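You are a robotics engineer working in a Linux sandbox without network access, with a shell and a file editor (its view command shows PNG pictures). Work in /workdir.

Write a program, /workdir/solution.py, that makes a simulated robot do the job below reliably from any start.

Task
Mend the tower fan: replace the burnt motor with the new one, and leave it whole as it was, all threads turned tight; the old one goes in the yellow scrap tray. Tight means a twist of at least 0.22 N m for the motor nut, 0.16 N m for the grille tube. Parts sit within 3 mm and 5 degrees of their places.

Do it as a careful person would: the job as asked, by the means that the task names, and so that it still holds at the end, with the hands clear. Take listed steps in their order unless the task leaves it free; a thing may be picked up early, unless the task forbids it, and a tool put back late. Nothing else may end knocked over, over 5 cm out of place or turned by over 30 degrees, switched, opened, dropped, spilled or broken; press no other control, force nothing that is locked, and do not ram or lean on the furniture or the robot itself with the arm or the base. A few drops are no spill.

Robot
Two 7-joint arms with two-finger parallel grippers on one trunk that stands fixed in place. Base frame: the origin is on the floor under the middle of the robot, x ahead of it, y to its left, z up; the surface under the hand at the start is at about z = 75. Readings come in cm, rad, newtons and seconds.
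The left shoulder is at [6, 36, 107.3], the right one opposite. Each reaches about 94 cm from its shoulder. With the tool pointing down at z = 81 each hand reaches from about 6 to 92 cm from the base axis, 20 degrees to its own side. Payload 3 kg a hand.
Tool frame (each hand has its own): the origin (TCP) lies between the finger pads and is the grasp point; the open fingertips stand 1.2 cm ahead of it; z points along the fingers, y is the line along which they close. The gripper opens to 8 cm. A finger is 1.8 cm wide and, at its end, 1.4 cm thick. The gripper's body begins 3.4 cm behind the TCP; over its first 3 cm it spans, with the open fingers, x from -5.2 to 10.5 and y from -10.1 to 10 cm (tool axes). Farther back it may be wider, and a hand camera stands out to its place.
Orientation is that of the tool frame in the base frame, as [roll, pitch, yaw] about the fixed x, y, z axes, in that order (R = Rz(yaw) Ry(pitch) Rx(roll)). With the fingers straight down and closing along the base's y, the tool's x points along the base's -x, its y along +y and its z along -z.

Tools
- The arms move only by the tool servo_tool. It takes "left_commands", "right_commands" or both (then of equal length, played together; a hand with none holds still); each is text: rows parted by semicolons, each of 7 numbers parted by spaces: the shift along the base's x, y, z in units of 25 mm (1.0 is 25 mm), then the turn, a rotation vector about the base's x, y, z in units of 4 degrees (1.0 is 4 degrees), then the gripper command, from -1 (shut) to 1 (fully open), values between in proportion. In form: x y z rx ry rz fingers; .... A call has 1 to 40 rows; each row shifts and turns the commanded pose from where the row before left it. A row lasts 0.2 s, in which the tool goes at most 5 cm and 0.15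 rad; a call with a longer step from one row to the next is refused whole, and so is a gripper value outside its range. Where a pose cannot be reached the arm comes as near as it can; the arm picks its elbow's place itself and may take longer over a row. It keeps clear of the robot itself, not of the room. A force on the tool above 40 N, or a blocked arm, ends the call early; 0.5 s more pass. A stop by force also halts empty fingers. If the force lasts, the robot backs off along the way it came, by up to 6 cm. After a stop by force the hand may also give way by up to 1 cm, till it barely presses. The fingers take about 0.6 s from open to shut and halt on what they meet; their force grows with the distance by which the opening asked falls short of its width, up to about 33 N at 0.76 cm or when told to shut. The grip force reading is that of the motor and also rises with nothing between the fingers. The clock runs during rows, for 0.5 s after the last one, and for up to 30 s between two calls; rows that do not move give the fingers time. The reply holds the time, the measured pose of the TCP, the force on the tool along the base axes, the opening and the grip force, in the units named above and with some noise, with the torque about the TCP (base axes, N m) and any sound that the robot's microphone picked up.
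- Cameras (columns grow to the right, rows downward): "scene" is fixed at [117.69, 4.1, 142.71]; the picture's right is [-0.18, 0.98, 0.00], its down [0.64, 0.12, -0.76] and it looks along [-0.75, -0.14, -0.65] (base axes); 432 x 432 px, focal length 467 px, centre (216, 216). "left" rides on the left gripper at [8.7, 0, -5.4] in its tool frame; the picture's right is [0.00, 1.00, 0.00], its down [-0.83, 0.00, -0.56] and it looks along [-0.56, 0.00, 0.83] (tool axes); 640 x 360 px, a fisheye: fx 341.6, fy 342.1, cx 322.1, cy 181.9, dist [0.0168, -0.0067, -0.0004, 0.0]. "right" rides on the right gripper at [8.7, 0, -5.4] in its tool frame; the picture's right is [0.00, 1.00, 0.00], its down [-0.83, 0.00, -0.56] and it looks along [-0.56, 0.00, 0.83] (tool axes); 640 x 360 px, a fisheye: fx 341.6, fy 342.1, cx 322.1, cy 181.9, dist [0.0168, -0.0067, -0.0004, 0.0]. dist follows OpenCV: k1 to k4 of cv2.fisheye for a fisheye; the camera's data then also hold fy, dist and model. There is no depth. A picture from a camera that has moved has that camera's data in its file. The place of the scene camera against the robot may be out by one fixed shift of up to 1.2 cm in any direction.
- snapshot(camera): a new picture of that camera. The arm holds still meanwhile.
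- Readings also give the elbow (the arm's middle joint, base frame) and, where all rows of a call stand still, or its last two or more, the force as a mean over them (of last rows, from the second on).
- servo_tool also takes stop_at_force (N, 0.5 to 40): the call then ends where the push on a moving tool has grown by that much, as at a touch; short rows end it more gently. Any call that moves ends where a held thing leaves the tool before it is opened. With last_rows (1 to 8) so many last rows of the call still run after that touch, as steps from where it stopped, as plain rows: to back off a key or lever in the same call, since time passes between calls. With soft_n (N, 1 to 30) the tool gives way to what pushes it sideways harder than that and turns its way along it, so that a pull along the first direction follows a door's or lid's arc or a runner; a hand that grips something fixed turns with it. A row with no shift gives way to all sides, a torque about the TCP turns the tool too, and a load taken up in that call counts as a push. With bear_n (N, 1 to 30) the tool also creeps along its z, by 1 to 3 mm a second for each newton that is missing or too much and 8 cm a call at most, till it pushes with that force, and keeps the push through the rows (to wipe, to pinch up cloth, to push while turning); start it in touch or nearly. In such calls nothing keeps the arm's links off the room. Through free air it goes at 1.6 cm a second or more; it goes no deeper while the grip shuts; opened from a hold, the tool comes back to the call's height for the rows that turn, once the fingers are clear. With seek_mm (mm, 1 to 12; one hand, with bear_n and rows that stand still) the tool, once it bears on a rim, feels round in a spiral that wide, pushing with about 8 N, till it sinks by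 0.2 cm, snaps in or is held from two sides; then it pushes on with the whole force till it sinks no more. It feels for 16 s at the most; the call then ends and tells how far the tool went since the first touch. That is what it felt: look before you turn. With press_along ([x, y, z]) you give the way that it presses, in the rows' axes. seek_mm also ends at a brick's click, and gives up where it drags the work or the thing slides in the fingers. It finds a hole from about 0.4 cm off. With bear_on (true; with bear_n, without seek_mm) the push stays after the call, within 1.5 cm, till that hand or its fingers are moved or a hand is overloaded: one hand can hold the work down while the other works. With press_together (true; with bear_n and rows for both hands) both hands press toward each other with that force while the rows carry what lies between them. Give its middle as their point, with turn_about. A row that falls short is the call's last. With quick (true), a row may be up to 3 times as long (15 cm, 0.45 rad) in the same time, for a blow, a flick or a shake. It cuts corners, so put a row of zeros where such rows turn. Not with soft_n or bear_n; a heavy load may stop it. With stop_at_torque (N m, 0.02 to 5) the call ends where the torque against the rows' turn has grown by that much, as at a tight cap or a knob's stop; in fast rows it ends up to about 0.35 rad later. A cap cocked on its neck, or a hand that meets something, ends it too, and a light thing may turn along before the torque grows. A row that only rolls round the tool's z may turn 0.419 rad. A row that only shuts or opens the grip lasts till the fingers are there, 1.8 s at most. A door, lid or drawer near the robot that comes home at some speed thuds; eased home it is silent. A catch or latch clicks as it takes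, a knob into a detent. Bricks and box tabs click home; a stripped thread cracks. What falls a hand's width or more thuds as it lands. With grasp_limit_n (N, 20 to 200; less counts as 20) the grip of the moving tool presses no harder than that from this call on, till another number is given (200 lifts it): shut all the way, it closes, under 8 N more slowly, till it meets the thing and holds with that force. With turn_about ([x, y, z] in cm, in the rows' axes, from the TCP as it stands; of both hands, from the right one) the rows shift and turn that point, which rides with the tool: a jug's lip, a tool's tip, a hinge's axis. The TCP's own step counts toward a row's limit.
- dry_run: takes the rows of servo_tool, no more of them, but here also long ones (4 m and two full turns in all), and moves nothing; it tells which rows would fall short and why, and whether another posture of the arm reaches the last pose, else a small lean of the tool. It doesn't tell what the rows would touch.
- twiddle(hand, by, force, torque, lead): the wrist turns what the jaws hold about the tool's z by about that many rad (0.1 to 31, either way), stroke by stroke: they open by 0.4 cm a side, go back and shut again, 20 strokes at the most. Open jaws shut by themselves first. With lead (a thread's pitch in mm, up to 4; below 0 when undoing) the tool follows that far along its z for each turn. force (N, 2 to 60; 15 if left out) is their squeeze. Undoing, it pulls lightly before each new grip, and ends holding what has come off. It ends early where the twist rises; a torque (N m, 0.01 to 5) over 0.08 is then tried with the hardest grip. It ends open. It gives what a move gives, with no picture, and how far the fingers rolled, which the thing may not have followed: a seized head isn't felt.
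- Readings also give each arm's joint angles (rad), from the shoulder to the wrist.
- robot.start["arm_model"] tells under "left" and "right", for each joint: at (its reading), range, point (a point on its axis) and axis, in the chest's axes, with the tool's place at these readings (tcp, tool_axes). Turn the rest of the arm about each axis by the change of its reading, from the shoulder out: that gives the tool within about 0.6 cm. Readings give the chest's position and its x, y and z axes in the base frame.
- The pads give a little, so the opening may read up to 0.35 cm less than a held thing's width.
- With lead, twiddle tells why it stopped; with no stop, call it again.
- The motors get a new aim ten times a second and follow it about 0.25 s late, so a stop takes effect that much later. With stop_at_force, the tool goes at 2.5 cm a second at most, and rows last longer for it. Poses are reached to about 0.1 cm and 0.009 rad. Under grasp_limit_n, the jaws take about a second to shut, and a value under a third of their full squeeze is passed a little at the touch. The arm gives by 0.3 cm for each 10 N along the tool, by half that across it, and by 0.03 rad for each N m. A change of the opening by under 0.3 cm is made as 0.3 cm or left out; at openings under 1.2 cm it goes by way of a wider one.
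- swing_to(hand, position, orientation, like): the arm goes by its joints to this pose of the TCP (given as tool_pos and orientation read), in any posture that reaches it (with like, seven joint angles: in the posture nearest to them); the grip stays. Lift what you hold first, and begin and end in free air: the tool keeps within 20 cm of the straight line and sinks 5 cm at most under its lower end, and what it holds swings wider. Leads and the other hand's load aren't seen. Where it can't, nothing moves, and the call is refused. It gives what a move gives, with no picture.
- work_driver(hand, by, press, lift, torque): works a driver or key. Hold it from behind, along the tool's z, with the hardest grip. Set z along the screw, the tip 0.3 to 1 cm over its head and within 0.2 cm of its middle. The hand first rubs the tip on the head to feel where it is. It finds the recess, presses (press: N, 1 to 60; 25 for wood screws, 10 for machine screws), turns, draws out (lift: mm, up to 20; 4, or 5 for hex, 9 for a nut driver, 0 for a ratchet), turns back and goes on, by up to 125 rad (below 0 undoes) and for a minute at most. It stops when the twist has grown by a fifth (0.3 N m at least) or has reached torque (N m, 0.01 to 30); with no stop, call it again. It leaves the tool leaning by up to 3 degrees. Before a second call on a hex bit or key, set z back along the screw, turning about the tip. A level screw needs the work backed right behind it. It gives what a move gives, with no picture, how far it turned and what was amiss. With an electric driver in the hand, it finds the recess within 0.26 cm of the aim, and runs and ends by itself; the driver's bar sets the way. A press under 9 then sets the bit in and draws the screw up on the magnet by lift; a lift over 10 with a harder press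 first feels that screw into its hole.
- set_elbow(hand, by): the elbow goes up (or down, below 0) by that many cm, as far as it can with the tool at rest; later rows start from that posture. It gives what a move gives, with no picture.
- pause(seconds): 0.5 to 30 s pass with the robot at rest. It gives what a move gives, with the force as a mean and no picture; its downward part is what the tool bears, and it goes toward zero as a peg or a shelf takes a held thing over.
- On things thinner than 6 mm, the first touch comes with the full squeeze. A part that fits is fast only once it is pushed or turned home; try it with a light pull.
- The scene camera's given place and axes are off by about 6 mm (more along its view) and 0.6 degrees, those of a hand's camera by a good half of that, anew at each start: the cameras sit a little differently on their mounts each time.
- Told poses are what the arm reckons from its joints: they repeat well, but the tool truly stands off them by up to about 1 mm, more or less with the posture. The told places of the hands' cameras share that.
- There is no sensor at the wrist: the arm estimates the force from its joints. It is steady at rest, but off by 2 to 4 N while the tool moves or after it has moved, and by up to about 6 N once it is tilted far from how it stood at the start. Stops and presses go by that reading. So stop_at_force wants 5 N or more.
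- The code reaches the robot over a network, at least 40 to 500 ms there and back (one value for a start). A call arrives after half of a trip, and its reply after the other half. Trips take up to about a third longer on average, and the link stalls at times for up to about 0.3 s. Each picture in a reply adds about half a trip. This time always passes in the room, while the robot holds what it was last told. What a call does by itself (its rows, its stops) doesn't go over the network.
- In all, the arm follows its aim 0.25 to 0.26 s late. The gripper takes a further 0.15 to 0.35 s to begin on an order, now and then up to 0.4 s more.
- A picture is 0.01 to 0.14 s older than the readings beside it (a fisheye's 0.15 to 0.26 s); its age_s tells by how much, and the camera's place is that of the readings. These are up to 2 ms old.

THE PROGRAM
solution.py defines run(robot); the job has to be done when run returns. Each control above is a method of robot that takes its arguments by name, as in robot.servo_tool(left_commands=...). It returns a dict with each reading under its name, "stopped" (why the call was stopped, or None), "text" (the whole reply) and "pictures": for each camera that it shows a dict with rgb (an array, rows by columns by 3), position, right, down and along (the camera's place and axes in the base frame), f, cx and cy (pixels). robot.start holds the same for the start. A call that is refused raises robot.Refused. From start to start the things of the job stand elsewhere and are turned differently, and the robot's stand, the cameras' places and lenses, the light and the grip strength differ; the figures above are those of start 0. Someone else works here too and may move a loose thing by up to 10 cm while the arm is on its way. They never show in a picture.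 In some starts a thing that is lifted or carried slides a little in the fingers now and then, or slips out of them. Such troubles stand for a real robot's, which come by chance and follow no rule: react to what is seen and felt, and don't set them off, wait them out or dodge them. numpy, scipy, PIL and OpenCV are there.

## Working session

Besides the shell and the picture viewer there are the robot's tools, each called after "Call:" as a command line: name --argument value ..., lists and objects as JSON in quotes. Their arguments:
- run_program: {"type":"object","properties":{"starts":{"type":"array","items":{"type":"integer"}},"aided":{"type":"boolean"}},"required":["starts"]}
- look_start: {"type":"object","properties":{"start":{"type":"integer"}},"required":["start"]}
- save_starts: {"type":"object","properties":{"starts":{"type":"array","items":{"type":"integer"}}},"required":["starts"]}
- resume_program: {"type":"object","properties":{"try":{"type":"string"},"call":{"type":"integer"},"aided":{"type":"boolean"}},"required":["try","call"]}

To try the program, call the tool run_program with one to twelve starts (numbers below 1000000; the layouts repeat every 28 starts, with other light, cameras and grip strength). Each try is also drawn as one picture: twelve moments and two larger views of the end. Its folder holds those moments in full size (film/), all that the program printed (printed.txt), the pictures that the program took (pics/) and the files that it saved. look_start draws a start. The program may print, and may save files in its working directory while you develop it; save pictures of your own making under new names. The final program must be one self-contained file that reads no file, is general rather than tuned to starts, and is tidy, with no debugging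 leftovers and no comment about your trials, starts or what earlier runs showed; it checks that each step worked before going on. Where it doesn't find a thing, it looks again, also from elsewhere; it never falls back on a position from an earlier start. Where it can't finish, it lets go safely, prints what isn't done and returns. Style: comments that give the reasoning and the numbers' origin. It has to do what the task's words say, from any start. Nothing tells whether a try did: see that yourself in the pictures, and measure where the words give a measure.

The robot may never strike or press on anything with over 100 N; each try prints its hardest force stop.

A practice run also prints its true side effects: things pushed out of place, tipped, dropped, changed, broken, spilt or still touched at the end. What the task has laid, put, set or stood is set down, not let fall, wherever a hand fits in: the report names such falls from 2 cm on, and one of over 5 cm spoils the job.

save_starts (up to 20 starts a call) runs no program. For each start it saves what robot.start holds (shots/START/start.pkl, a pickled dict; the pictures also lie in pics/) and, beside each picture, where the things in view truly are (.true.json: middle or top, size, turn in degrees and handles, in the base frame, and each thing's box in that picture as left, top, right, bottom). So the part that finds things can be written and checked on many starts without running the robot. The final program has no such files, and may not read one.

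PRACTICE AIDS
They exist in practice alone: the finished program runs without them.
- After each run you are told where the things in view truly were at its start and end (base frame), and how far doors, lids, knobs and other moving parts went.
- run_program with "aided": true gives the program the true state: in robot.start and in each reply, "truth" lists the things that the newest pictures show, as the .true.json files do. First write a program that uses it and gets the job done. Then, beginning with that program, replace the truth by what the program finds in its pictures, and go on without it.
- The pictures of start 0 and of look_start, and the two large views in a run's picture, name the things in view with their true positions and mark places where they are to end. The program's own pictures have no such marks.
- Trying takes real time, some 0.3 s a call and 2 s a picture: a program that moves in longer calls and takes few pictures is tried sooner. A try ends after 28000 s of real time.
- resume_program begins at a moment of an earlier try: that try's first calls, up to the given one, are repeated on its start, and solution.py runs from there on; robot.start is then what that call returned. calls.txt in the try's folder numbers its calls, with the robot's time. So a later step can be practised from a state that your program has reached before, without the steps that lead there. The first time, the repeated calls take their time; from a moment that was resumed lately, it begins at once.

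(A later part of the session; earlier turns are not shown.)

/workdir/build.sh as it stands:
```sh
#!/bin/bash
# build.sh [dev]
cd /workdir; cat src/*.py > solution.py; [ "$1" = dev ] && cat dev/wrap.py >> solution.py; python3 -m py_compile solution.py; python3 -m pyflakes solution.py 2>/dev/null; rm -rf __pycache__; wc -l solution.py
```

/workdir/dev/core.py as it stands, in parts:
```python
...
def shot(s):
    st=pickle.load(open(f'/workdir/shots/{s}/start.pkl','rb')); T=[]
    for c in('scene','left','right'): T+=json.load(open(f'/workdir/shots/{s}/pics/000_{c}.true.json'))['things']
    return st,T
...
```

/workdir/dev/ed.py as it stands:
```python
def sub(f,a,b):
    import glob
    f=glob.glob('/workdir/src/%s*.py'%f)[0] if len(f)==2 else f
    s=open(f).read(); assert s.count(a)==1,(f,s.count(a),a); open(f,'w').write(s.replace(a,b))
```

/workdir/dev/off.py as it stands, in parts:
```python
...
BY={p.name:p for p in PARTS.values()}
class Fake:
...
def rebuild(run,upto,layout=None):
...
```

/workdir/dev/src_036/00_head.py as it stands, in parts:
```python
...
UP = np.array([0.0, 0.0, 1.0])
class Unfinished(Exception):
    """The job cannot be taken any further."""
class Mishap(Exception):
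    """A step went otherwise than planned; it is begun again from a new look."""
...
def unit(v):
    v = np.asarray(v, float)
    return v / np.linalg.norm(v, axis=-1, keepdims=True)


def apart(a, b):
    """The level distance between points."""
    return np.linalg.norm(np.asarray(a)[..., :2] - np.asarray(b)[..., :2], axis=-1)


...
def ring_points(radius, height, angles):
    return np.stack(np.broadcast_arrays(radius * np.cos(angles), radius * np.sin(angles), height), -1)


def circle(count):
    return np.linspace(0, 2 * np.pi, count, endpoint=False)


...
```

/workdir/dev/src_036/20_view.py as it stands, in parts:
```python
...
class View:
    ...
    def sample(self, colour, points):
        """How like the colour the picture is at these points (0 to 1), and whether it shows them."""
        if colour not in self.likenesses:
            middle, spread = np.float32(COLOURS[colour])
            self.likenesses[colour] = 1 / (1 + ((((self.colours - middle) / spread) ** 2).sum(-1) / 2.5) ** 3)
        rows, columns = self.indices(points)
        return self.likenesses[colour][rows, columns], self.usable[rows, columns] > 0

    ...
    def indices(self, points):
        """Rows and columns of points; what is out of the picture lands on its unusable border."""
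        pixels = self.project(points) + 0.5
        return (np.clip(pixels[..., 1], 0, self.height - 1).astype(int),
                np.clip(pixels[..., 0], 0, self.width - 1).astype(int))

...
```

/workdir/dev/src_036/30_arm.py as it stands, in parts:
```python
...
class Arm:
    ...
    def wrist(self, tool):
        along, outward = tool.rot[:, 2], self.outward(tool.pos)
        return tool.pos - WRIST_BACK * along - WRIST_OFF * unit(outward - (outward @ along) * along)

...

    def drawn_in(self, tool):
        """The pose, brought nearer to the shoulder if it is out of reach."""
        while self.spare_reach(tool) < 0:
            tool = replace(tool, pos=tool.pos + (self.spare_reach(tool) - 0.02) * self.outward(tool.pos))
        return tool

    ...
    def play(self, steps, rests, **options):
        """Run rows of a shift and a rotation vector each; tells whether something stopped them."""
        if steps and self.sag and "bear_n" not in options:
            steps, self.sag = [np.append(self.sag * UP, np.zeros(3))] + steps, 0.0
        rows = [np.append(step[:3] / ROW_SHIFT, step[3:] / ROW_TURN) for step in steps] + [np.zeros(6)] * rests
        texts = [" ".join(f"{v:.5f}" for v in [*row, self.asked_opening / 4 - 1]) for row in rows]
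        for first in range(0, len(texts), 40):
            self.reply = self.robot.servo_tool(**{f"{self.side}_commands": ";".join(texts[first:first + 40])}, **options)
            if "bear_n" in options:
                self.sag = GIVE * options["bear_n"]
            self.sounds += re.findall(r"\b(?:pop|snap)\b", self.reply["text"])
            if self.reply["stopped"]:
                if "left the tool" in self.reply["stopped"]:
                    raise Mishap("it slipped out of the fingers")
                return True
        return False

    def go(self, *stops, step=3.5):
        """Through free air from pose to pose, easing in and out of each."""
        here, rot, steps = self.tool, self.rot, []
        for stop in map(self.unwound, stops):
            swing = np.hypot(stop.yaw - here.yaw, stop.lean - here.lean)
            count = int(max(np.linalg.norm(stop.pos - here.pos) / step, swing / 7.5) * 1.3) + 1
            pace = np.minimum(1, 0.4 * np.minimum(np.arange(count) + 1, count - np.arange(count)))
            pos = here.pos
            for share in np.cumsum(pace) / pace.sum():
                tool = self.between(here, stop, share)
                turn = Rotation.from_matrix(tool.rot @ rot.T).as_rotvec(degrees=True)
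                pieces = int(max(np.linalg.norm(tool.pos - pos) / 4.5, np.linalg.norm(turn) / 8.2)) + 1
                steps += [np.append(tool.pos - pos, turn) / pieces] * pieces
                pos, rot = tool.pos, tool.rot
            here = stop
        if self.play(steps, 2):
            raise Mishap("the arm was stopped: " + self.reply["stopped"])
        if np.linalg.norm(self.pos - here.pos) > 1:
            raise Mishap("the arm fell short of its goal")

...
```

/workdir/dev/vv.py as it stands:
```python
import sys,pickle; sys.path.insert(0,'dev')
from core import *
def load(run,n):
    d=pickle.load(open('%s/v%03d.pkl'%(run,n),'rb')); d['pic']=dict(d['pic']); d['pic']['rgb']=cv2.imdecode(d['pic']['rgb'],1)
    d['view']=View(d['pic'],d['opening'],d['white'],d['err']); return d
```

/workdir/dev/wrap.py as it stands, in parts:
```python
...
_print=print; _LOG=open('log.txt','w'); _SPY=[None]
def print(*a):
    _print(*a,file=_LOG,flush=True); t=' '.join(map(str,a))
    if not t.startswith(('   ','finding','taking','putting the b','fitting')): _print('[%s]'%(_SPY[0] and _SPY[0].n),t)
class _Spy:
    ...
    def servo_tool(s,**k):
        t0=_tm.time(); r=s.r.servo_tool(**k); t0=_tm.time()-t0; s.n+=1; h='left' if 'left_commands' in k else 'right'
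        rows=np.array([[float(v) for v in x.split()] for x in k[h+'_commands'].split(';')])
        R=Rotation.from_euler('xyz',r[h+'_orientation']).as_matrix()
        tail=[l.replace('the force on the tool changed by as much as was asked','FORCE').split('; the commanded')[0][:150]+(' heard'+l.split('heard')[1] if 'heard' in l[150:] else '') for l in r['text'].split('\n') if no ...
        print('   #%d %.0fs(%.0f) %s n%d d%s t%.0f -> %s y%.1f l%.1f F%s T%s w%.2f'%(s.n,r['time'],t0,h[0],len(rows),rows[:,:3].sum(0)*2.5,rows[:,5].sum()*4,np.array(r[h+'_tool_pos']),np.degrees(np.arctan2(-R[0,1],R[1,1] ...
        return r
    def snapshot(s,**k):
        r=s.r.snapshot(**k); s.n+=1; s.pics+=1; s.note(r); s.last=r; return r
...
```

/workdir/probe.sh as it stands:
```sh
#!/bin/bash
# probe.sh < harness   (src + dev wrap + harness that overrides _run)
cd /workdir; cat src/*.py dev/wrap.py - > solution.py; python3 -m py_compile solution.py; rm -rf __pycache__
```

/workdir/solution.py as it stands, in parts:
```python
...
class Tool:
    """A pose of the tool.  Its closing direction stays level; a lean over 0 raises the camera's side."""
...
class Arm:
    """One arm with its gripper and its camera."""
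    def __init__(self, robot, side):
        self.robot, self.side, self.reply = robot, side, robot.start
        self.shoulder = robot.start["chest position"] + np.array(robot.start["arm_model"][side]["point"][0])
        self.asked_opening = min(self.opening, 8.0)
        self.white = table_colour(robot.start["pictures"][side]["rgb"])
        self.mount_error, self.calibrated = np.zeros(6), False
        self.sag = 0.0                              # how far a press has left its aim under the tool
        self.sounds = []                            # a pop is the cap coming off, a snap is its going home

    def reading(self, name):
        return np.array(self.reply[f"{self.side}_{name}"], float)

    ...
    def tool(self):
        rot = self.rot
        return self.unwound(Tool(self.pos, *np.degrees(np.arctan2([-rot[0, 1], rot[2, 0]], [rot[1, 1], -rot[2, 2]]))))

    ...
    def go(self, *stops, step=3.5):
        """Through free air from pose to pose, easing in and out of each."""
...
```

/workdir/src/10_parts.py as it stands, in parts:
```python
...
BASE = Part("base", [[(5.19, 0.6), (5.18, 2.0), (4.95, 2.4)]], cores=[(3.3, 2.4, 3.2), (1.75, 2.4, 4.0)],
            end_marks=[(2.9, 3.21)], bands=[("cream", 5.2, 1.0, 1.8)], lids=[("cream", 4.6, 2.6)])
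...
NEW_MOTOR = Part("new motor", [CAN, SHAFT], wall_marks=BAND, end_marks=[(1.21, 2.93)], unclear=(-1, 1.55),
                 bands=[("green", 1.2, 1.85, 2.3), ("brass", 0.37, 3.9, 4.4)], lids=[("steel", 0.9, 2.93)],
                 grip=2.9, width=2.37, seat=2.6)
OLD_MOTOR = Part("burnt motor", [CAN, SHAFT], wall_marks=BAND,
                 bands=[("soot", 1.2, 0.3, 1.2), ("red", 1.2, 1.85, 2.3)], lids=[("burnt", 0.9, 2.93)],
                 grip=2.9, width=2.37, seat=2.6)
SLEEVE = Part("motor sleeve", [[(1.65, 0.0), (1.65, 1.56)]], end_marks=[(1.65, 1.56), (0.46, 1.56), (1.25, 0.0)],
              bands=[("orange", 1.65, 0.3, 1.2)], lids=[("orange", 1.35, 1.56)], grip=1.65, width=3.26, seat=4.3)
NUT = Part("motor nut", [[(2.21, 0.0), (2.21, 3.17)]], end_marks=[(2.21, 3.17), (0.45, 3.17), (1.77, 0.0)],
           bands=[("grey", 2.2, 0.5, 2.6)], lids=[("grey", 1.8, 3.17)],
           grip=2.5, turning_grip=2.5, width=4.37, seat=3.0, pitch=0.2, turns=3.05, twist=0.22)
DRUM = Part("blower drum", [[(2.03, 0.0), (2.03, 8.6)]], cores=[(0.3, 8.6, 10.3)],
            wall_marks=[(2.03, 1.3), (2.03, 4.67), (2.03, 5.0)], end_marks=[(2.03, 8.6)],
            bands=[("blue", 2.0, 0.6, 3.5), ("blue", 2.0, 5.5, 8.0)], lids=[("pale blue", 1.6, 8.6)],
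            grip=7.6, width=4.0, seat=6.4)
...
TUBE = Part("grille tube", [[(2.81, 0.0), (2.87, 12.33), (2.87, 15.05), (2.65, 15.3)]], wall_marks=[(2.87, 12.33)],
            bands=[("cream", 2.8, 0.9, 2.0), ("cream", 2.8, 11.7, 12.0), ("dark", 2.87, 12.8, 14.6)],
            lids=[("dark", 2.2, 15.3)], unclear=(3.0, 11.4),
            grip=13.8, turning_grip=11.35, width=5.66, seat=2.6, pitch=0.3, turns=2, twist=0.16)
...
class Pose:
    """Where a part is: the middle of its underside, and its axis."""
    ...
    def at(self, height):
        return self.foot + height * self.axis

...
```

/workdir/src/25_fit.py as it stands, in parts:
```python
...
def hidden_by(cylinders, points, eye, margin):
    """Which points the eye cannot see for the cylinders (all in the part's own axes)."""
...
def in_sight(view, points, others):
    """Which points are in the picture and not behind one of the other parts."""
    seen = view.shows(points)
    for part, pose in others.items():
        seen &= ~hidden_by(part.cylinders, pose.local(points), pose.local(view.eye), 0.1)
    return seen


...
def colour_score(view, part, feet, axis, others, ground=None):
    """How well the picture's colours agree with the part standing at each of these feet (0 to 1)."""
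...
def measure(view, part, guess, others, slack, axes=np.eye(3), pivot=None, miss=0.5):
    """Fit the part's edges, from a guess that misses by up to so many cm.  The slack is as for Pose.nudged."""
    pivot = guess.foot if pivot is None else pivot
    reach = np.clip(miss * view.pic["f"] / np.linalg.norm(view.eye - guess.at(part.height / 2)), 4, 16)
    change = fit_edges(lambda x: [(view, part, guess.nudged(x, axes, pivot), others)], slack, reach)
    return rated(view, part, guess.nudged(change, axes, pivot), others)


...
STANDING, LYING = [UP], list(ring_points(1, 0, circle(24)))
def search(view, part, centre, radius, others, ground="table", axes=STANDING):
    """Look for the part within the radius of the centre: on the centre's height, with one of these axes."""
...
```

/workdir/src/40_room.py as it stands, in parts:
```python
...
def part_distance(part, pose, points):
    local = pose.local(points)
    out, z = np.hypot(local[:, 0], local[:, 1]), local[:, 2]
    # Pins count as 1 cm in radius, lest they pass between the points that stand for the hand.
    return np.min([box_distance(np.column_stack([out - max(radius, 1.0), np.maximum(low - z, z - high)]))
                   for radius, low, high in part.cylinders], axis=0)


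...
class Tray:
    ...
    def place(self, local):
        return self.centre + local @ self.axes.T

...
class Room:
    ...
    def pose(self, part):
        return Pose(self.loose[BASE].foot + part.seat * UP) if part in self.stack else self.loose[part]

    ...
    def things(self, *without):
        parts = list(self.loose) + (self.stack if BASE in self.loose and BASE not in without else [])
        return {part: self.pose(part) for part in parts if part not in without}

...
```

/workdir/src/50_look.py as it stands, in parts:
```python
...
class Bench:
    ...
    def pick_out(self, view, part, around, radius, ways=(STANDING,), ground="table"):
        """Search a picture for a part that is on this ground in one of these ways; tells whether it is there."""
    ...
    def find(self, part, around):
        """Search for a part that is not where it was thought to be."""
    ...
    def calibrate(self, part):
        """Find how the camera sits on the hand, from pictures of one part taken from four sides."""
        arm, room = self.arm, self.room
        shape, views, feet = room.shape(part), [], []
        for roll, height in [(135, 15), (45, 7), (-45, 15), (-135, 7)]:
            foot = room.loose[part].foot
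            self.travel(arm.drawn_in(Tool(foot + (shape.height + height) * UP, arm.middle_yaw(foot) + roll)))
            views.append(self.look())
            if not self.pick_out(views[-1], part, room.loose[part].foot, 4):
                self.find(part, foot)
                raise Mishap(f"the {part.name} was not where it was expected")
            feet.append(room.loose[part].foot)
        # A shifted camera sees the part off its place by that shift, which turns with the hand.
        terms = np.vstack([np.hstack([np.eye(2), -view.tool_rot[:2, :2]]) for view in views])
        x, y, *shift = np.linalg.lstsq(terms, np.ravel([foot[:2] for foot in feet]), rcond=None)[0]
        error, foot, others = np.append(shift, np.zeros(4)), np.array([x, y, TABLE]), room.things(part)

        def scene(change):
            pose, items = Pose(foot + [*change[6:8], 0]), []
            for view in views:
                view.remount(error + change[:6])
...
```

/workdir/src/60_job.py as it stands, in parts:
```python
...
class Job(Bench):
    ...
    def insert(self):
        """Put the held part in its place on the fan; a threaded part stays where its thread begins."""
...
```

```bash
cd /workdir && python3 - <<'E'
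s=open('dev/wrap.py').read()
s=s.replace("w%.2f'%(s.n","w%.2f E%s'%(s.n").replace("r[h+'_grip_width']),*[","r[h+'_grip_width'],np.round(r[h+'_elbow']).astype(int)),*[")
open('dev/wrap.py','w').write(s)
E
./probe.sh <<'E'
def _run(robot):
    a=Arm(robot,'right') if 'arm_model' in robot.start else None
    def show(t): _print(t,np.round(a.pos,1),round(a.tool.yaw),round(a.tool.lean),'E',a.reading('elbow'),'J',a.reading('joint angles'))
    a.asked_opening=2.0
    show('start')
    t=a.tool
    a.go(Tool(t.pos,t.yaw,35)); show('lean35')
    a.go(Tool(t.pos+[0,0,8],t.yaw,35)); show('up8')
    a.go(Tool(t.pos+[0,0,8],t.yaw,0)); show('unlean')
    r=a.reply=robot.set_elbow(hand='right',by=30); _print(r['text'][-400:]); show('elbow up')
    a.go(Tool(t.pos+[0,0,8],t.yaw,35)); show('lean35')
    r=a.reply=robot.set_elbow(hand='right',by=30); _print(r['text'][-400:]); show('elbow up')
    a.go(Tool(t.pos+[0,0,8],t.yaw,0)); show('unlean')
    a.go(Tool(t.pos+[0,-30,20],0,0)); show('back')
    r=a.reply=robot.set_elbow(hand='right',by=30); _print(r['text'][-400:]); show('elbow up')
E
sed -i 's/self.white = table_colour(robot.start\["pictures"\]\[side\]\["rgb"\])/self.white = 0/; s/self.shoulder = robot.start\["chest position"\] + np.array(robot.start\["arm_model"\]\[side\]\["point"\]\[0\])/self.shoulder = np.array([6,-36,107.3])/; s/ if .arm_model. in robot.start else None//' solution.py
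```

```text
(no output)
```

Call:
resume_program --try "038_start0" --call 185

```text
start 0: the program ran to its end; ended at 382 s after 9 calls; force stops 0; side effects: tf motor is still touched; picture: runs/039_start0/film.png
truly, at the start (base frame, cm): tower fan base middle [74.4, -12.4, 77.0], turned 161.0 degrees; new motor middle [50.3, 11.0, 77.4], turned 161.0 degrees; blower drum middle [74.4, -12.4, 86.5], turned 161.0 degrees; grille tube middle [74.4, -12.4, 84.2], turned 161.0 degrees; top cap middle [74.4, -12.4, 91.5], turned 161.0 degrees; yellow scrap tray top [45.3, -7.2, 75.4], turned -153.0 degrees; tower fan leaflet middle [61.6, -33.8, 88.3], turned 173.0 degrees
truly, at the end (base frame, cm): tower fan base middle [74.5, -12.3, 77.0], turned 164.0 degrees; new motor middle [50.4, -19.0, 102.0], turned 99.0 degrees; motor sleeve middle [58.1, -1.9, 75.8], turned -152.0 degrees; blower drum middle [38.2, 6.1, 80.1], turned -162.0 degrees; motor nut middle [62.1, -12.0, 76.6], turned 17.0 degrees; grille tube middle [70.0, 3.9, 81.6], turned 4.0 degrees; top cap middle [70.0, 3.9, 88.9], turned 4.0 degrees; burnt motor middle [44.9, -7.0, 77.8], turned -118.0 degrees; yellow scrap tray top [45.3, -7.2, 75.4], turned -153.0 degrees; tower fan leaflet middle [61.6, -33.8, 88.3], turned 173.0 degrees; yellow scrap tray middle [45.3, -7.2, 76.7], turned -153.0 degrees
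start [50.3 11.  82.5] 62 0 E [ 26.82 -20.91 127.51] J [ 0.53  0.66  0.3   1.83 -0.28  0.7  -0.09]
lean35 [50.3 11.  82.4] 62 35 E [ 28.21 -13.68 116.  ] J [ 0.73  1.05  0.22  1.05 -0.29  1.67 -0.12]
up8 [50.3 11.  90.4] 62 35 E [ 28.01 -14.99 119.1 ] J [ 0.68  0.96  0.33  1.03 -0.35  1.8  -0.1 ]
unlean [50.4 11.  90.5] 62 0 E [ 25.12 -23.61 130.7 ] J [ 0.43  0.53  0.43  1.82 -0.28  0.85 -0.09]
_ft_force: [1.7, 0.8, -1.7]
right_ft_torque: [-0.06, 0.08, -0.1]
right_grip_width: 2.37
right_gripper_force: 14.2
right_joint angles: [0.668, 0.496, 0.159, 1.827, -0.098, 0.831, -0.206]
right_elbow: [22.6, -21.19, 131.2]
right hand out of reach, approached as far as the arm can: row 1
chest position: [-0.02, 0.01, 107.3]
chest axes: [[1.0, 0.0, 0.0001], [0.0, 1.0, -0.0001], [-0.0001, 0.0001, 1.0]]
elbow up [50.3 11.  90.5] 62 0 E [ 22.6  -21.19 131.2 ] J [ 0.67  0.5   0.16  1.83 -0.1   0.83 -0.21]
lean35 [50.3 11.  90.4] 62 35 E [ 27.72 -14.8  119.4 ] J [ 0.7   0.94  0.28  1.04 -0.31  1.79 -0.12]
8, -2.063]
right_ft_force: [0.6, 0.3, 0.1]
right_ft_torque: [0.06, -0.01, -0.01]
right_grip_width: 2.37
right_gripper_force: 13.7
right_joint angles: [0.698, 0.944, 0.278, 1.04, -0.314, 1.789, -0.117]
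right_elbow: [27.72, -14.8, 119.4]
right hand out of reach, approached as far as the arm can: row 1
chest position: [-0.01, 0.0, 107.3]
chest axes: [[1.0, 0.0, 0.0], [0.0, 1.0, 0.0], [0.0, 0.0, 1.0]]
elbow up [50.3 11.  90.5] 62 35 E [ 27.72 -14.8  119.4 ] J [ 0.7   0.94  0.28  1.04 -0.31  1.79 -0.12]
unlean [50.4 11.  90.4] 62 0 E [ 25.03 -23.4  130.7 ] J [ 0.44  0.53  0.41  1.82 -0.27  0.85 -0.1 ]
back [ 50.3 -18.9 102.5] 0 0 E [  8.59 -33.81 139.8 ] J [ 0.15 -0.16  0.22  2.38  0.04  0.93  0.33]
2, 3.141]
right_ft_force: [0.9, 2.0, -3.2]
right_ft_torque: [-0.26, 0.21, -0.03]
right_grip_width: 2.37
right_gripper_force: 14.4
right_joint angles: [0.147, -0.162, 0.216, 2.377, 0.044, 0.925, 0.333]
right_elbow: [8.59, -33.81, 139.8]
right hand out of reach, approached as far as the arm can: row 1
chest position: [-0.01, 0.0, 107.3]
chest axes: [[1.0, 0.0, 0.0], [0.0, 1.0, 0.0], [0.0, 0.0, 1.0]]
elbow up [ 50.3 -18.9 102.5] 0 0 E [  8.59 -33.81 139.8 ] J [ 0.15 -0.16  0.22  2.38  0.04  0.93  0.33]
[6] REAL 22 s, cpu 0 s, calls 6, pics 0
```

```bash
cd /workdir && ./probe.sh <<'E'
def _run(robot):
    a=Arm(robot,'right')
    def show(t): _print(t,np.round(a.pos,1),round(a.tool.yaw),round(a.tool.lean),'E',a.reading('elbow'),'J',a.reading('joint angles'),'left',a.reply['left_tool_pos'],a.reply['left_elbow'])
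    a.asked_opening=4.0
    show('start')
    t=a.tool
    r=a.reply=robot.set_elbow(hand='right',by=30); _print(r['text'][-300:]); show('elbow up')
    a.go(Tool(t.pos,t.yaw,0)); show('unlean')
    r=a.reply=robot.set_elbow(hand='right',by=30); _print(r['text'][-300:]); show('elbow up')
E
sed -i 's/self.white = table_colour(robot.start\["pictures"\]\[side\]\["rgb"\])/self.white = 0/; s/self.shoulder = robot.start\["chest position"\] + np.array(robot.start\["arm_model"\]\[side\]\["point"\]\[0\])/self.shoulder = np.array([6,-36,107.3])/' solution.py
```

```text
(no output)
```

Call:
resume_program --try "038_start0" --call 196

```text
start 0: the program ran to its end; ended at 385 s after 3 calls; force stops 0; side effects: none; picture: runs/040_start0/film.png
truly, at the start (base frame, cm): tower fan base middle [74.4, -12.4, 77.0], turned 161.0 degrees; new motor middle [50.3, 11.0, 77.4], turned 161.0 degrees; blower drum middle [74.4, -12.4, 86.5], turned 161.0 degrees; grille tube middle [74.4, -12.4, 84.2], turned 161.0 degrees; top cap middle [74.4, -12.4, 91.5], turned 161.0 degrees; yellow scrap tray top [45.3, -7.2, 75.4], turned -153.0 degrees; tower fan leaflet middle [61.6, -33.8, 88.3], turned 173.0 degrees
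truly, at the end (base frame, cm): tower fan base middle [74.5, -12.3, 77.0], turned 164.0 degrees; new motor middle [51.2, 12.5, 76.2], turned 151.0 degrees; motor sleeve middle [58.1, -1.9, 75.8], turned -152.0 degrees; blower drum middle [38.2, 6.1, 80.1], turned -162.0 degrees; motor nut middle [62.1, -12.0, 76.6], turned 17.0 degrees; grille tube middle [70.0, 3.9, 81.6], turned 4.0 degrees; top cap middle [70.0, 3.9, 88.9], turned 4.0 degrees; burnt motor middle [44.9, -7.0, 77.8], turned -118.0 degrees; yellow scrap tray top [45.3, -7.2, 75.4], turned -153.0 degrees; yellow scrap tray middle [45.3, -7.2, 76.7], turned -153.0 degrees
start [50.1 10.7 95.6] 62 35 E [ 33.42 -19.01 112.81] J [ 0.29  1.39  1.55  0.93 -1.31  2.26  0.19] left [36.99, 32.4, 126.24] [-9.09, 38.59, 136.11]
er_force: 0.1
right_joint angles: [0.742, 0.878, 0.208, 1.012, -0.26, 1.871, -0.155]
right_elbow: [26.59, -14.82, 121.3]
right hand out of reach, approached as far as the arm can: row 1
chest position: [-0.02, 0.02, 107.3]
chest axes: [[1.0, 0.0, 0.0001], [0.0, 1.0, -0.0001], [-0.0001, 0.0001, 1.0]]
elbow up [50.1 10.7 95.6] 62 35 E [ 26.59 -14.82 121.3 ] J [ 0.74  0.88  0.21  1.01 -0.26  1.87 -0.15] left [36.97, 32.43, 126.24] [-9.2, 38.62, 136.11]
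unlean [50.2 10.7 95.6] 62 0 E [ 21.91 -23.49 132.9 ] J [ 0.55  0.42  0.29  1.82 -0.14  0.93 -0.18] left [36.98, 32.4, 126.25] [-9.2, 38.62, 136.11]
.99
right_gripper_force: 0.1
right_joint angles: [0.55, 0.421, 0.291, 1.817, -0.145, 0.927, -0.182]
right_elbow: [21.91, -23.49, 132.9]
right hand out of reach, approached as far as the arm can: row 1
chest position: [-0.01, 0.0, 107.3]
chest axes: [[1.0, 0.0, 0.0], [0.0, 1.0, 0.0], [0.0, 0.0, 1.0]]
elbow up [50.2 10.7 95.6] 62 0 E [ 21.91 -23.49 132.9 ] J [ 0.55  0.42  0.29  1.82 -0.14  0.93 -0.18] left [36.99, 32.41, 126.25] [-9.2, 38.62, 136.11]
[1] REAL 4 s, cpu 0 s, calls 1, pics 0
```

```bash
cd /workdir && grep -l "blocked" runs/*/log.txt; grep -c "meet the other arm" runs/*/log.txt | grep -v ":0"; cat dev/ed.py; python3 - <<'E'
import sys,glob
src=''.join(open(f).read() for f in sorted(glob.glob('src/*.py')))
exec(src)
a=Arm.__new__(Arm); a.side='right'; a.shoulder=np.array([6,-36,107.3])
def sw(pos,yaw,lean,E):
    line = unit(a.wrist(Tool(np.array(pos),yaw,lean)) - a.shoulder)
    elbow = np.array(E) - a.shoulder
    side = unit(np.cross(UP, line))
    return np.degrees(np.arctan2(elbow @ side, elbow @ np.cross(line, side)))
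print(sw([50.1,10.7,95.6],62,35,[33.42,-19.01,112.81]),sw([50.1,10.7,95.6],62,35,[26.59,-14.82,121.3]),sw([50.3,11,82.5],62,0,[26.82,-20.91,127.51]),sw([50.3,11,82.4],62,35,[28.21,-13.68,116]),sw([50.4,11,90.5],62,0,[25.12,-23.61,130.7]),sw([50.3,-18.9,102.5],0,0,[8.59,-33.81,139.8]))
E
grep -n "again\|INJ\|Not done" runs/038_start7/log.txt | cut -c1-200
```

```text
runs/033_start0/log.txt
runs/038_start0/log.txt
runs/035_start0/log.txt:15
runs/038_start0/log.txt:1
def sub(f,a,b):
    import glob
    f=glob.glob('/workdir/src/%s*.py'%f)[0] if len(f)==2 else f
    s=open(f).read(); assert s.count(a)==1,(f,s.count(a),a); open(f,'w').write(s.replace(a,b))
-84.3093984864148 -12.750884281968629 -12.305462560500516 -14.872205127442594 -13.888083691954526 2.2047740771373148
82:again: it slipped out of the fingers
86:again: the blower drum slid in the fingers
89:again: the arm fell short of its goal
198:INJECTED drop of burnt motor (1, 3, 7, 0)
201:again: it slipped out of the fingers
214:again: the burnt motor was not where it was expected
221:again: the burnt motor was not where it was expected
228:again: the burnt motor was not where it was expected
235:again: the burnt motor was not where it was expected
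242:again: the burnt motor was not where it was expected
249:again: the burnt motor was not where it was expected
256:again: the burnt motor was not where it was expected
257:Not done: putting the burnt motor in the tray, and all that follows it (Unfinished('the burnt motor was not where it was expected')).
```

```bash
cd /workdir && sed -n 198,222p runs/038_start7/log.txt | sed -E 's/ +/ /g; s/\[ /[/g; s/ \]/]/g; s/ T\[[^]]*\]//' | cut -c1-220; cat dev/sh.py | head -30
```

```text
INJECTED drop of burnt motor (1, 3, 7, 0)
 truth [('burnt motor', [71.5, 7.2, 77.4], 0)]
 #157 276s(1) l n1 d[0. 0. 0.] t0 -> [71.24 7.27 83.53] y-18.6 l-0.1 F[1.2 0.9 -2.1] w0.00 
again: it slipped out of the fingers
 #158 277s(1) l n1 d[0. 0. 0.] t0 -> [71.24 7.27 83.53] y-18.6 l-0.1 F[1. 1. -2.] w0.00 
 #159 278s(1) l n1 d[0. 0. 0.] t0 -> [71.24 7.27 83.53] y-18.6 l-0.1 F[1.3 1. -2.] w4.18 
 #160 282s(3) l n14 d[-9.1 4.01 22.47] t-5 -> [62.16 11.33 105.98] y-23.6 l-0.2 F[0. 0.3 -1.1] w4.18 
 #161 look 
 sight base [76.22 12.27 75.] e0.98 c0.99 err[-0.18 0.07 0.] tilt0 yaw-33.0
 #162 288s(5) l n13 d[-20.16 18.56 8.33] t14 -> [41.98 29.81 114.34] y-10.0 l0.1 F[1.2 -1.8 -2.4] w4.18 
 #163 297s(7) r n40 d[29.22 37.11 -18.15] t204 -> [71.23 7.21 96.23] y-146.3 l0.1 F[0.8 -0.2 -0.4] w8.00 
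 #164 298s(1) r n3 d[0.13 0.09 -1.45] t0 -> [71.3 7.34 94.76] y-146.3 l0.1 F[1. -0.8 1.4] w8.00 
 #165 look 
 #166 306s(6) r n38 d[-8.36 -5.55 11.24] t-180 -> [62.84 1.85 106.05] y33.5 l-0.2 F[1.2 -1.3 0.7] w8.00 
 #167 look TRAY [78.1 -13.2 75.]
 sight base [76.78 12.11 75.] e0.98 c0.98 err[0.38 -0.09 0.] tilt0 yaw-33.0
again: the burnt motor was not where it was expected
 #168 311s(2) r n1 d[0. 0. 0.] t0 -> [62.84 1.85 106.05] y33.6 l-0.1 F[1.1 -1.4 0.7] w8.00 
 #169 319s(8) r n38 d[8.96 5.29 -11.35] t180 -> [71.9 7.23 94.7] y-147.2 l0.2 F[-0.8 1.2 0.] w8.00 
 #170 look TRAY [77.45 -12.65 75.]
 #171 328s(6) r n38 d[-8.47 -5.57 11.3] t-180 -> [63.36 1.56 105.96] y33.4 l0.0 F[0.1 -1.6 -0.4] w8.00 
 #172 look 
 sight base [76.75 12.12 75.] e0.99 c0.99 err[0.35 -0.08 0.] tilt0 yaw-33.0
again: the burnt motor was not where it was expected
 #173 332s(3) r n1 d[0. 0. 0.] t0 -> [63.36 1.56 105.96] y33.4 l0.0 F[0.2 -1.6 -0.3] w8.00 
import sys; sys.path.insert(0,'/workdir/dev')
from vv import *
ims=[]
for a in sys.argv[2:]:
    r,n=a.split(':'); im=load('runs/'+r,int(n))['pic']['rgb'].copy(); cv2.putText(im,a,(5,15),0,.5,(255,255,0),1); ims.append(im)
show(ims,int(sys.argv[1]))
```

```bash
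cd /workdir && python3 dev/sh.py 2 038_start7:165 038_start7:170
```

```text
(no output)
```

View /workdir/v/a.png

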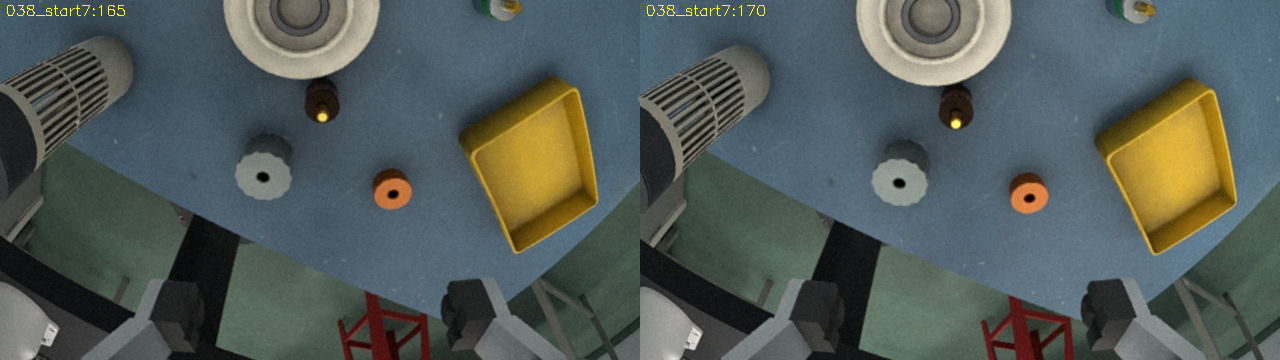

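```bash
cd /workdir && cat dev/off.py dev/vv.py | head -70
```

```text
"""Offline: rebuild a Job from the saved looks of a run (no robot)."""
import sys; sys.path.insert(0,'/workdir/dev')
from vv import *
BY={p.name:p for p in PARTS.values()}
class Fake:
    def __init__(s,start): s.start=start
def rebuild(run,upto,layout=None):
    import re,os
    st=int(re.search(r'start(\d+)',run).group(1))
    job=Job(Fake(shot(st%28)[0])); room=job.room
    for f in sorted(glob.glob(run+'/v*.pkl')):
        n=int(f[-7:-4])
        if n>upto: break
        d=load(run,n); v=d['view']
        room.loose={BY[k]:Pose(*q) for k,q in d['loose'].items()}; room.stack=[BY[k] for k in d['stack']]
        room.tray=search_tray(v) or room.tray
        room.take_in(v)
    job.arm=job.fitter=job.nearer_arm(room.loose[BASE].foot)
    for a in job.arms: a.calibrated=a is job.fitter
    return job,d
import sys,pickle; sys.path.insert(0,'dev')
from core import *
def load(run,n):
    d=pickle.load(open('%s/v%03d.pkl'%(run,n),'rb')); d['pic']=dict(d['pic']); d['pic']['rgb']=cv2.imdecode(d['pic']['rgb'],1)
    d['view']=View(d['pic'],d['opening'],d['white'],d['err']); return d
```

```bash
cd /workdir && cat dev/core.py | head -20; python3 - <<'E'
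import sys; sys.path.insert(0,'/workdir/dev')
from off import *
for n in (161,165,167,170):
    job,d=rebuild('runs/038_start7',n); v=d['view']; p=OLD_MOTOR
    others=job.room.things(p)
    s=search(v,p,np.array([71.5,7.2,75]),4,others)
    print(n,s and (s.pose.foot,s.edges,s.colours))
    m=measure(v,p,Pose(np.array([71.5,7.2,75])),others,(.7,.7,0,0,0,0)); print('  meas',m.pose.foot,m.edges,m.colours,colour_score(v,p,m.pose.foot[None],UP,others,'table'), [part_distance(o,q,m.pose.at(2.4)[None]) for o,q in others.items()][:1],d['loose'])
    for colour,points,normals in p.patches:
        w=m.pose.place(points); seen=((unit(v.eye-w)*normals).sum(-1)>.2); r,c=v.indices(w[seen]); print('   ',colour,seen.sum(),v.sample(colour,w[seen])[0].mean() if seen.any() else None,np.median(v.colours[r,c],0))
E
```

```text
import glob,pickle,json,sys,time
for _f in sorted(glob.glob('/workdir/src/*.py')): exec(compile(open(_f).read(),_f,'exec'))
np.set_printoptions(precision=2,suppress=True,linewidth=200)
PARTS={'tower fan base':BASE,'new motor':NEW_MOTOR,'burnt motor':OLD_MOTOR,'motor sleeve':SLEEVE,'motor nut':NUT,'blower drum':DRUM,'grille tube':TUBE}
HALF={BASE:2,NEW_MOTOR:2.4,OLD_MOTOR:2.4,SLEEVE:.78,NUT:1.6,DRUM:5.15,TUBE:6.6}
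def true_poses(truth):
    return {PARTS[t['name']]:Pose(np.array(t['centre'])-HALF[PARTS[t['name']]]*UP) for t in truth or [] if t['name'] in PARTS}
def shot(s):
    st=pickle.load(open(f'/workdir/shots/{s}/start.pkl','rb')); T=[]
    for c in('scene','left','right'): T+=json.load(open(f'/workdir/shots/{s}/pics/000_{c}.true.json'))['things']
    return st,T
def draw(view,items,scale=1):
    im=cv2.resize(view.pic['rgb'],None,fx=scale,fy=scale,interpolation=cv2.INTER_CUBIC)
    for part,pose,others in items:
        for p in view.project(pose.place(visible_edges(view,part,pose,others)[0])): cv2.circle(im,tuple(np.round((p+.5)*scale-.5).astype(int)),1,(255,0,0),-1)
    return im
def show(ims,cols=2):
    ims=list(ims)
    while len(ims)%cols: ims.append(np.zeros_like(ims[0]))
    cv2.imwrite('/workdir/v/a.png',np.vstack([np.hstack(ims[i:i+cols]) for i in range(0,len(ims),cols)])[:,:,::-1])
161 (array([71.28,  7.32, 75.  ]), np.float32(0.8874034), np.float64(0.7274704655011495))
  meas [71.28  7.32 75.  ] 0.8873173 0.7282012621561686 [0.73] [array([1.75])] {'base': (array([76.23, 12.19, 75.  ]), array([0., 0., 1.]), False), 'new motor': (array([84.95,  1.57, 75.  ]), array([0., 0., 1.]), False), 'grille tube': (array([63.99, 24.11, 75.  ]), array([0., 0., 1.]), False), 'blower drum': (array([79.78, 27.97, 75.  ]), array([0., 0., 1.]), False), 'motor nut': (array([64.05,  7.88, 75.  ]), array([0., 0., 1.]), False), 'motor sleeve': (array([67.64, -2.67, 75.  ]), array([0., 0., 1.]), False), 'burnt motor': (array([71.28,  7.26, 75.  ]), array([0., 0., 1.]), False)}
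    soot 8 0.47336113 [ 0.24 -0.06 -0.91]
    red 8 0.7240528 [ 0.74 -0.09 -1.03]
    burnt 12 0.8964773 [ 0.51 -0.44 -0.98]
165 None
  meas [71.21  7.33 75.  ] 0.92174023 0.6754955914285447 [0.23] [array([1.85])] {'base': (array([76.22, 12.27, 75.  ]), array([0., 0., 1.]), False), 'new motor': (array([84.95,  1.57, 75.  ]), array([0., 0., 1.]), False), 'grille tube': (array([63.99, 24.11, 75.  ]), array([0., 0., 1.]), False), 'blower drum': (array([79.78, 27.97, 75.  ]), array([0., 0., 1.]), False), 'motor nut': (array([64.05,  7.88, 75.  ]), array([0., 0., 1.]), False), 'motor sleeve': (array([67.64, -2.67, 75.  ]), array([0., 0., 1.]), False), 'burnt motor': (array([71.28,  7.32, 75.  ]), array([0., 0., 1.]), False)}
    soot 6 0.7197402 [ 0.28 -0.19 -1.64]
    red 6 0.3894976 [ 0.53 -0.18 -1.2 ]
    burnt 12 0.8460775 [ 0.55 -0.51 -1.21]
167 (array([71.8 ,  7.14, 75.  ]), np.float32(0.88095236), np.float64(0.7523805765993266))
  meas [71.8   7.14 75.  ] 0.9047619 0.7523805765993266 [0.75] [array([1.59])] {'base': (array([76.22, 12.27, 75.  ]), array([0., 0., 1.]), False), 'new motor': (array([84.95,  1.57, 75.  ]), array([0., 0., 1.]), False), 'grille tube': (array([63.99, 24.11, 75.  ]), array([0., 0., 1.]), False), 'blower drum': (array([79.78, 27.97, 75.  ]), array([0., 0., 1.]), False), 'motor nut': (array([64.05,  7.88, 75.  ]), array([0., 0., 1.]), False), 'motor sleeve': (array([67.64, -2.67, 75.  ]), array([0., 0., 1.]), False), 'burnt motor': (array([71.28,  7.32, 75.  ]), array([0., 0., 1.]), False)}
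    soot 8 0.51574945 [ 0.31 -0.07 -1.01]
    red 9 0.7515002 [ 0.92 -0.08 -1.03]
    burnt 12 0.9192605 [ 0.55 -0.45 -1.08]
170 None
  meas [71.21  7.33 75.  ] 0.8723948 0.7382136800072411 [0.15] [array([2.15])] {'base': (array([76.78, 12.11, 75.  ]), array([0., 0., 1.]), False), 'new motor': (array([84.95,  1.57, 75.  ]), array([0., 0., 1.]), False), 'grille tube': (array([63.99, 24.11, 75.  ]), array([0., 0., 1.]), False), 'blower drum': (array([79.78, 27.97, 75.  ]), array([0., 0., 1.]), False), 'motor nut': (array([64.05,  7.88, 75.  ]), array([0., 0., 1.]), False), 'motor sleeve': (array([67.64, -2.67, 75.  ]), array([0., 0., 1.]), False), 'burnt motor': (array([71.8 ,  7.14, 75.  ]), array([0., 0., 1.]), False)}
    soot 6 0.7282024 [ 0.33 -0.21 -1.54]
    red 6 0.5646115 [ 0.62 -0.14 -1.03]
    burnt 12 0.8455573 [ 0.54 -0.5  -1.07]
```

```bash
cd /workdir && python3 - <<'E'
import sys; sys.path.insert(0,'/workdir/dev')
from off import *
for n in (165,170):
    job,d=rebuild('runs/038_start7',n); v=d['view']; p=OLD_MOTOR
    others=job.room.things(p); foot=np.array([71.21,7.33,75])
    for out in (1.8,2.4,3.0):
        w=foot+ring_points(out,0,circle(12)); seen=in_sight(v,w,others)&~hidden_by(p.cylinders,w-foot,v.eye-foot,.2)
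        r,c=v.indices(w); print(n,out,v.sample('table',w)[0][seen]); 
        if out==1.8: print(v.colours[r,c][seen].T)
E
```

```text
165 1.8 [0.27 0.18 0.27 0.22]
[[ 0.11  0.11  0.1   0.1 ]
 [-0.05 -0.05 -0.05 -0.06]
 [-0.35 -0.33 -0.21 -0.28]]
165 2.4 [0.73 0.53 0.69 0.83 0.25]
165 3.0 [0.79 0.79 0.31 0.47 0.92 0.95 0.88 0.75]
170 1.8 [0.02 0.   0.25 0.28 0.1 ]
[[ 0.16  0.24  0.12  0.1   0.13]
 [-0.07 -0.2  -0.02 -0.06 -0.06]
 [-0.4   0.11 -0.22 -0.08 -0.19]]
170 2.4 [0.33 0.43 0.7  0.3  0.23]
170 3.0 [0.55 0.71 0.82 0.52 0.66 0.82 0.85 0.55]
```

```bash
cd /workdir && cat dev/t16.py; echo ----; cat dev/t13.py
```

```text
import sys; sys.path.insert(0,'/workdir/dev')
from off import *
bad=0
for n in range(40):
    start=shot(n)[0]; job=Job(Fake(start)); room=job.room
    middle = np.append(np.mean([arm.pos[:2] for arm in job.arms], axis=0), TABLE) + [12, 0, 0]
    job.arm=job.arms[0]
    for view in [arm.view(start) for arm in job.arms]:
        room.tray = room.tray or search_tray(view)
        for part in (BASE, NEW_MOTOR):
            if part not in room.loose: job.pick_out(view, part, middle, 50)
        room.take_in(view)
    print(n,'T' if room.tray else '-',{p.name[:4]:q.foot[:2].round(1).tolist() for p,q in room.loose.items()},end=' | ' if n%2==0 else '\n')
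----
import sys; sys.path.insert(0,'/workdir/dev')
from lyset import *
for name,d,part,pose,others,t in lying():
    v=d['view']
    if not v.shows(pose.at(part.height/2)) or t['centre'][2]>76.4 and part is OLD_MOTOR: continue
    t0=time.time(); near=np.linalg.norm(v.eye-pose.foot)<22
    s=search(v,part,part.lowest(pose)*[1,1,0]+[.3,-.2,75],1.5 if near else 45,others,'table',LYING); t0=time.time()-t0
    u=search(v,part,part.lowest(pose)*[1,1,0]+[.3,-.2,75],5,others)
    print(name,part.name,'%.1fs'%t0,'near' if near else 'far','MISS' if not s else 'e%.2f c%.2f err %.2f ang %.0f'%(s.edges,s.colours,apart(s.pose.at(HALF[part]),t['centre']),np.degrees(np.arccos(min(1,s.pose.axis@pose.axis)))),'standing %.2f'%u.score if u else '')
```

```bash
cd /workdir && python3 - <<'E'
import sys; sys.path.insert(0,'dev')
from ed import sub
sub('10','''    "table": ((0.02, -0.01, 0.0), (0.055, 0.04, 1.5)),
''','''    "bare table": ((0.02, -0.01, 0.0), (0.055, 0.04, 1.5)),
    "table": ((0.04, -0.02, 0.0), (0.08, 0.05, 1.5)),      # near a thing it takes on some of that thing's hue
''')
sub('40','(("table", self.table), ("floor", self.air))','(("bare table", self.table), ("floor", self.air))')
E
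cat > dev/t20.py <<'E'
import sys; sys.path.insert(0,'/workdir/dev')
from off import *
import random, multiprocessing as mp
random.seed(1)
files=sorted(glob.glob('runs/032_*/v*.pkl')+glob.glob('runs/029_*/v*.pkl')); random.shuffle(files)
def one(f):
    out=[]
    d=load(f[:-9],int(f[-7:-4])); v=d['view']
    if d['held'] or v.tool_pos[2]<92 or 'base' not in d['loose']: return out
    job=Job(Fake(shot(0)[0])); job.arm=job.arms[0]; room=job.room
    for col in ('bare table','table'):
      for p in (BASE,NEW_MOTOR,OLD_MOTOR,SLEEVE,NUT,DRUM,TUBE):
        room.loose={BY[k]:Pose(*q) for k,q in d['loose'].items()}; room.stack=[BY[k] for k in d['stack']]
        known=room.loose.get(p); 
        if p is TUBE and p in room.stack or p in room.stack and p is BASE: continue
        ok=job.pick_out(v,p,v.tool_pos,45,(STANDING,) if p is BASE else (STANDING,LYING),col)
        if ok:
            q=room.loose[p]
            out.append((col,'ok' if known is not None and apart(q.foot,known.foot)<1.2 and not q.fallen else 'FALSE',f,p.name,q.foot,q.fallen))
    return out
with mp.Pool(8) as P: R=sum(P.map(one,files[:500],chunksize=2),[])
import collections
print(collections.Counter((r[0],r[1]) for r in R))
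for r in R:
    if r[1]=='FALSE': print(r)
E
nproc; time OMP_NUM_THREADS=1 timeout 560 python3 dev/t20.py
```

```text
2
real	9m20.026s
user	0m0.269s
sys	0m0.043s
```

```bash
cd /workdir && pkill -f t20.py; python3 - <<'E'
import sys; sys.path.insert(0,'dev')
from ed import sub
sub('30','''    def drawn_in(self, tool):''','''    def elbow_swing(self):
        """How far the elbow stands out of the upright plane through the shoulder and the wrist, as an angle."""
        line, elbow = unit(self.wrist(self.tool) - self.shoulder), self.reading("elbow") - self.shoulder
        aside = unit(np.cross(UP, line))
        return np.degrees(np.arctan2(abs(elbow @ aside), elbow @ np.cross(line, aside)))

    def drawn_in(self, tool):''')
sub('30','''                    raise Mishap("it slipped out of the fingers")
''','''                    raise Mishap("it slipped out of the fingers")
                if "blocked" in self.reply["stopped"]:
                    # The links have no force stop, so another try would only press harder.
                    raise Unfinished("the arm has met something")
''')
sub('30','''        here, rot, steps = self.tool, self.rot, []
''','''        if self.elbow_swing() > 45:
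            # It has dodged the other arm.  Left out there, it would sweep over the table and along the walls.
            self.reply = self.robot.set_elbow(hand=self.side, by=30)
        here, rot, steps = self.tool, self.rot, []
''')
sub('50','''            if not self.pick_out(views[-1], part, room.loose[part].foot, 4):
                self.find(part, foot)
                raise Mishap(f"the {part.name} was not where it was expected")
            feet.append(room.loose[part].foot)
''','''XX''') if 0 else None
s=open('dev/wrap.py').read()
if 'set_elbow' not in s:
    s=s.replace("    def snapshot(s,**k):","    def set_elbow(s,**k):\n        r=s.r.set_elbow(**k); s.n+=1; print('SET ELBOW',r[k['hand']+'_elbow']); return r\n    def snapshot(s,**k):")
    s+='''_go=Arm.go
def _g(self,*a,**k):
    try: return _go(self,*a,**k)
    finally:
        if self.elbow_swing()>25: print('      swing %.0f'%self.elbow_swing())
Arm.go=_g
'''
open('dev/wrap.py','w').write(s)
E
sed -i 's/files\[:500\]/files[:160]/; s/mp.Pool(8)/mp.Pool(1)/' dev/t20.py; (OMP_NUM_THREADS=1 nice python3 dev/t20.py > dev/t20.out 2>&1 &) ; ./build.sh dev
```

```text
1904 solution.py
```

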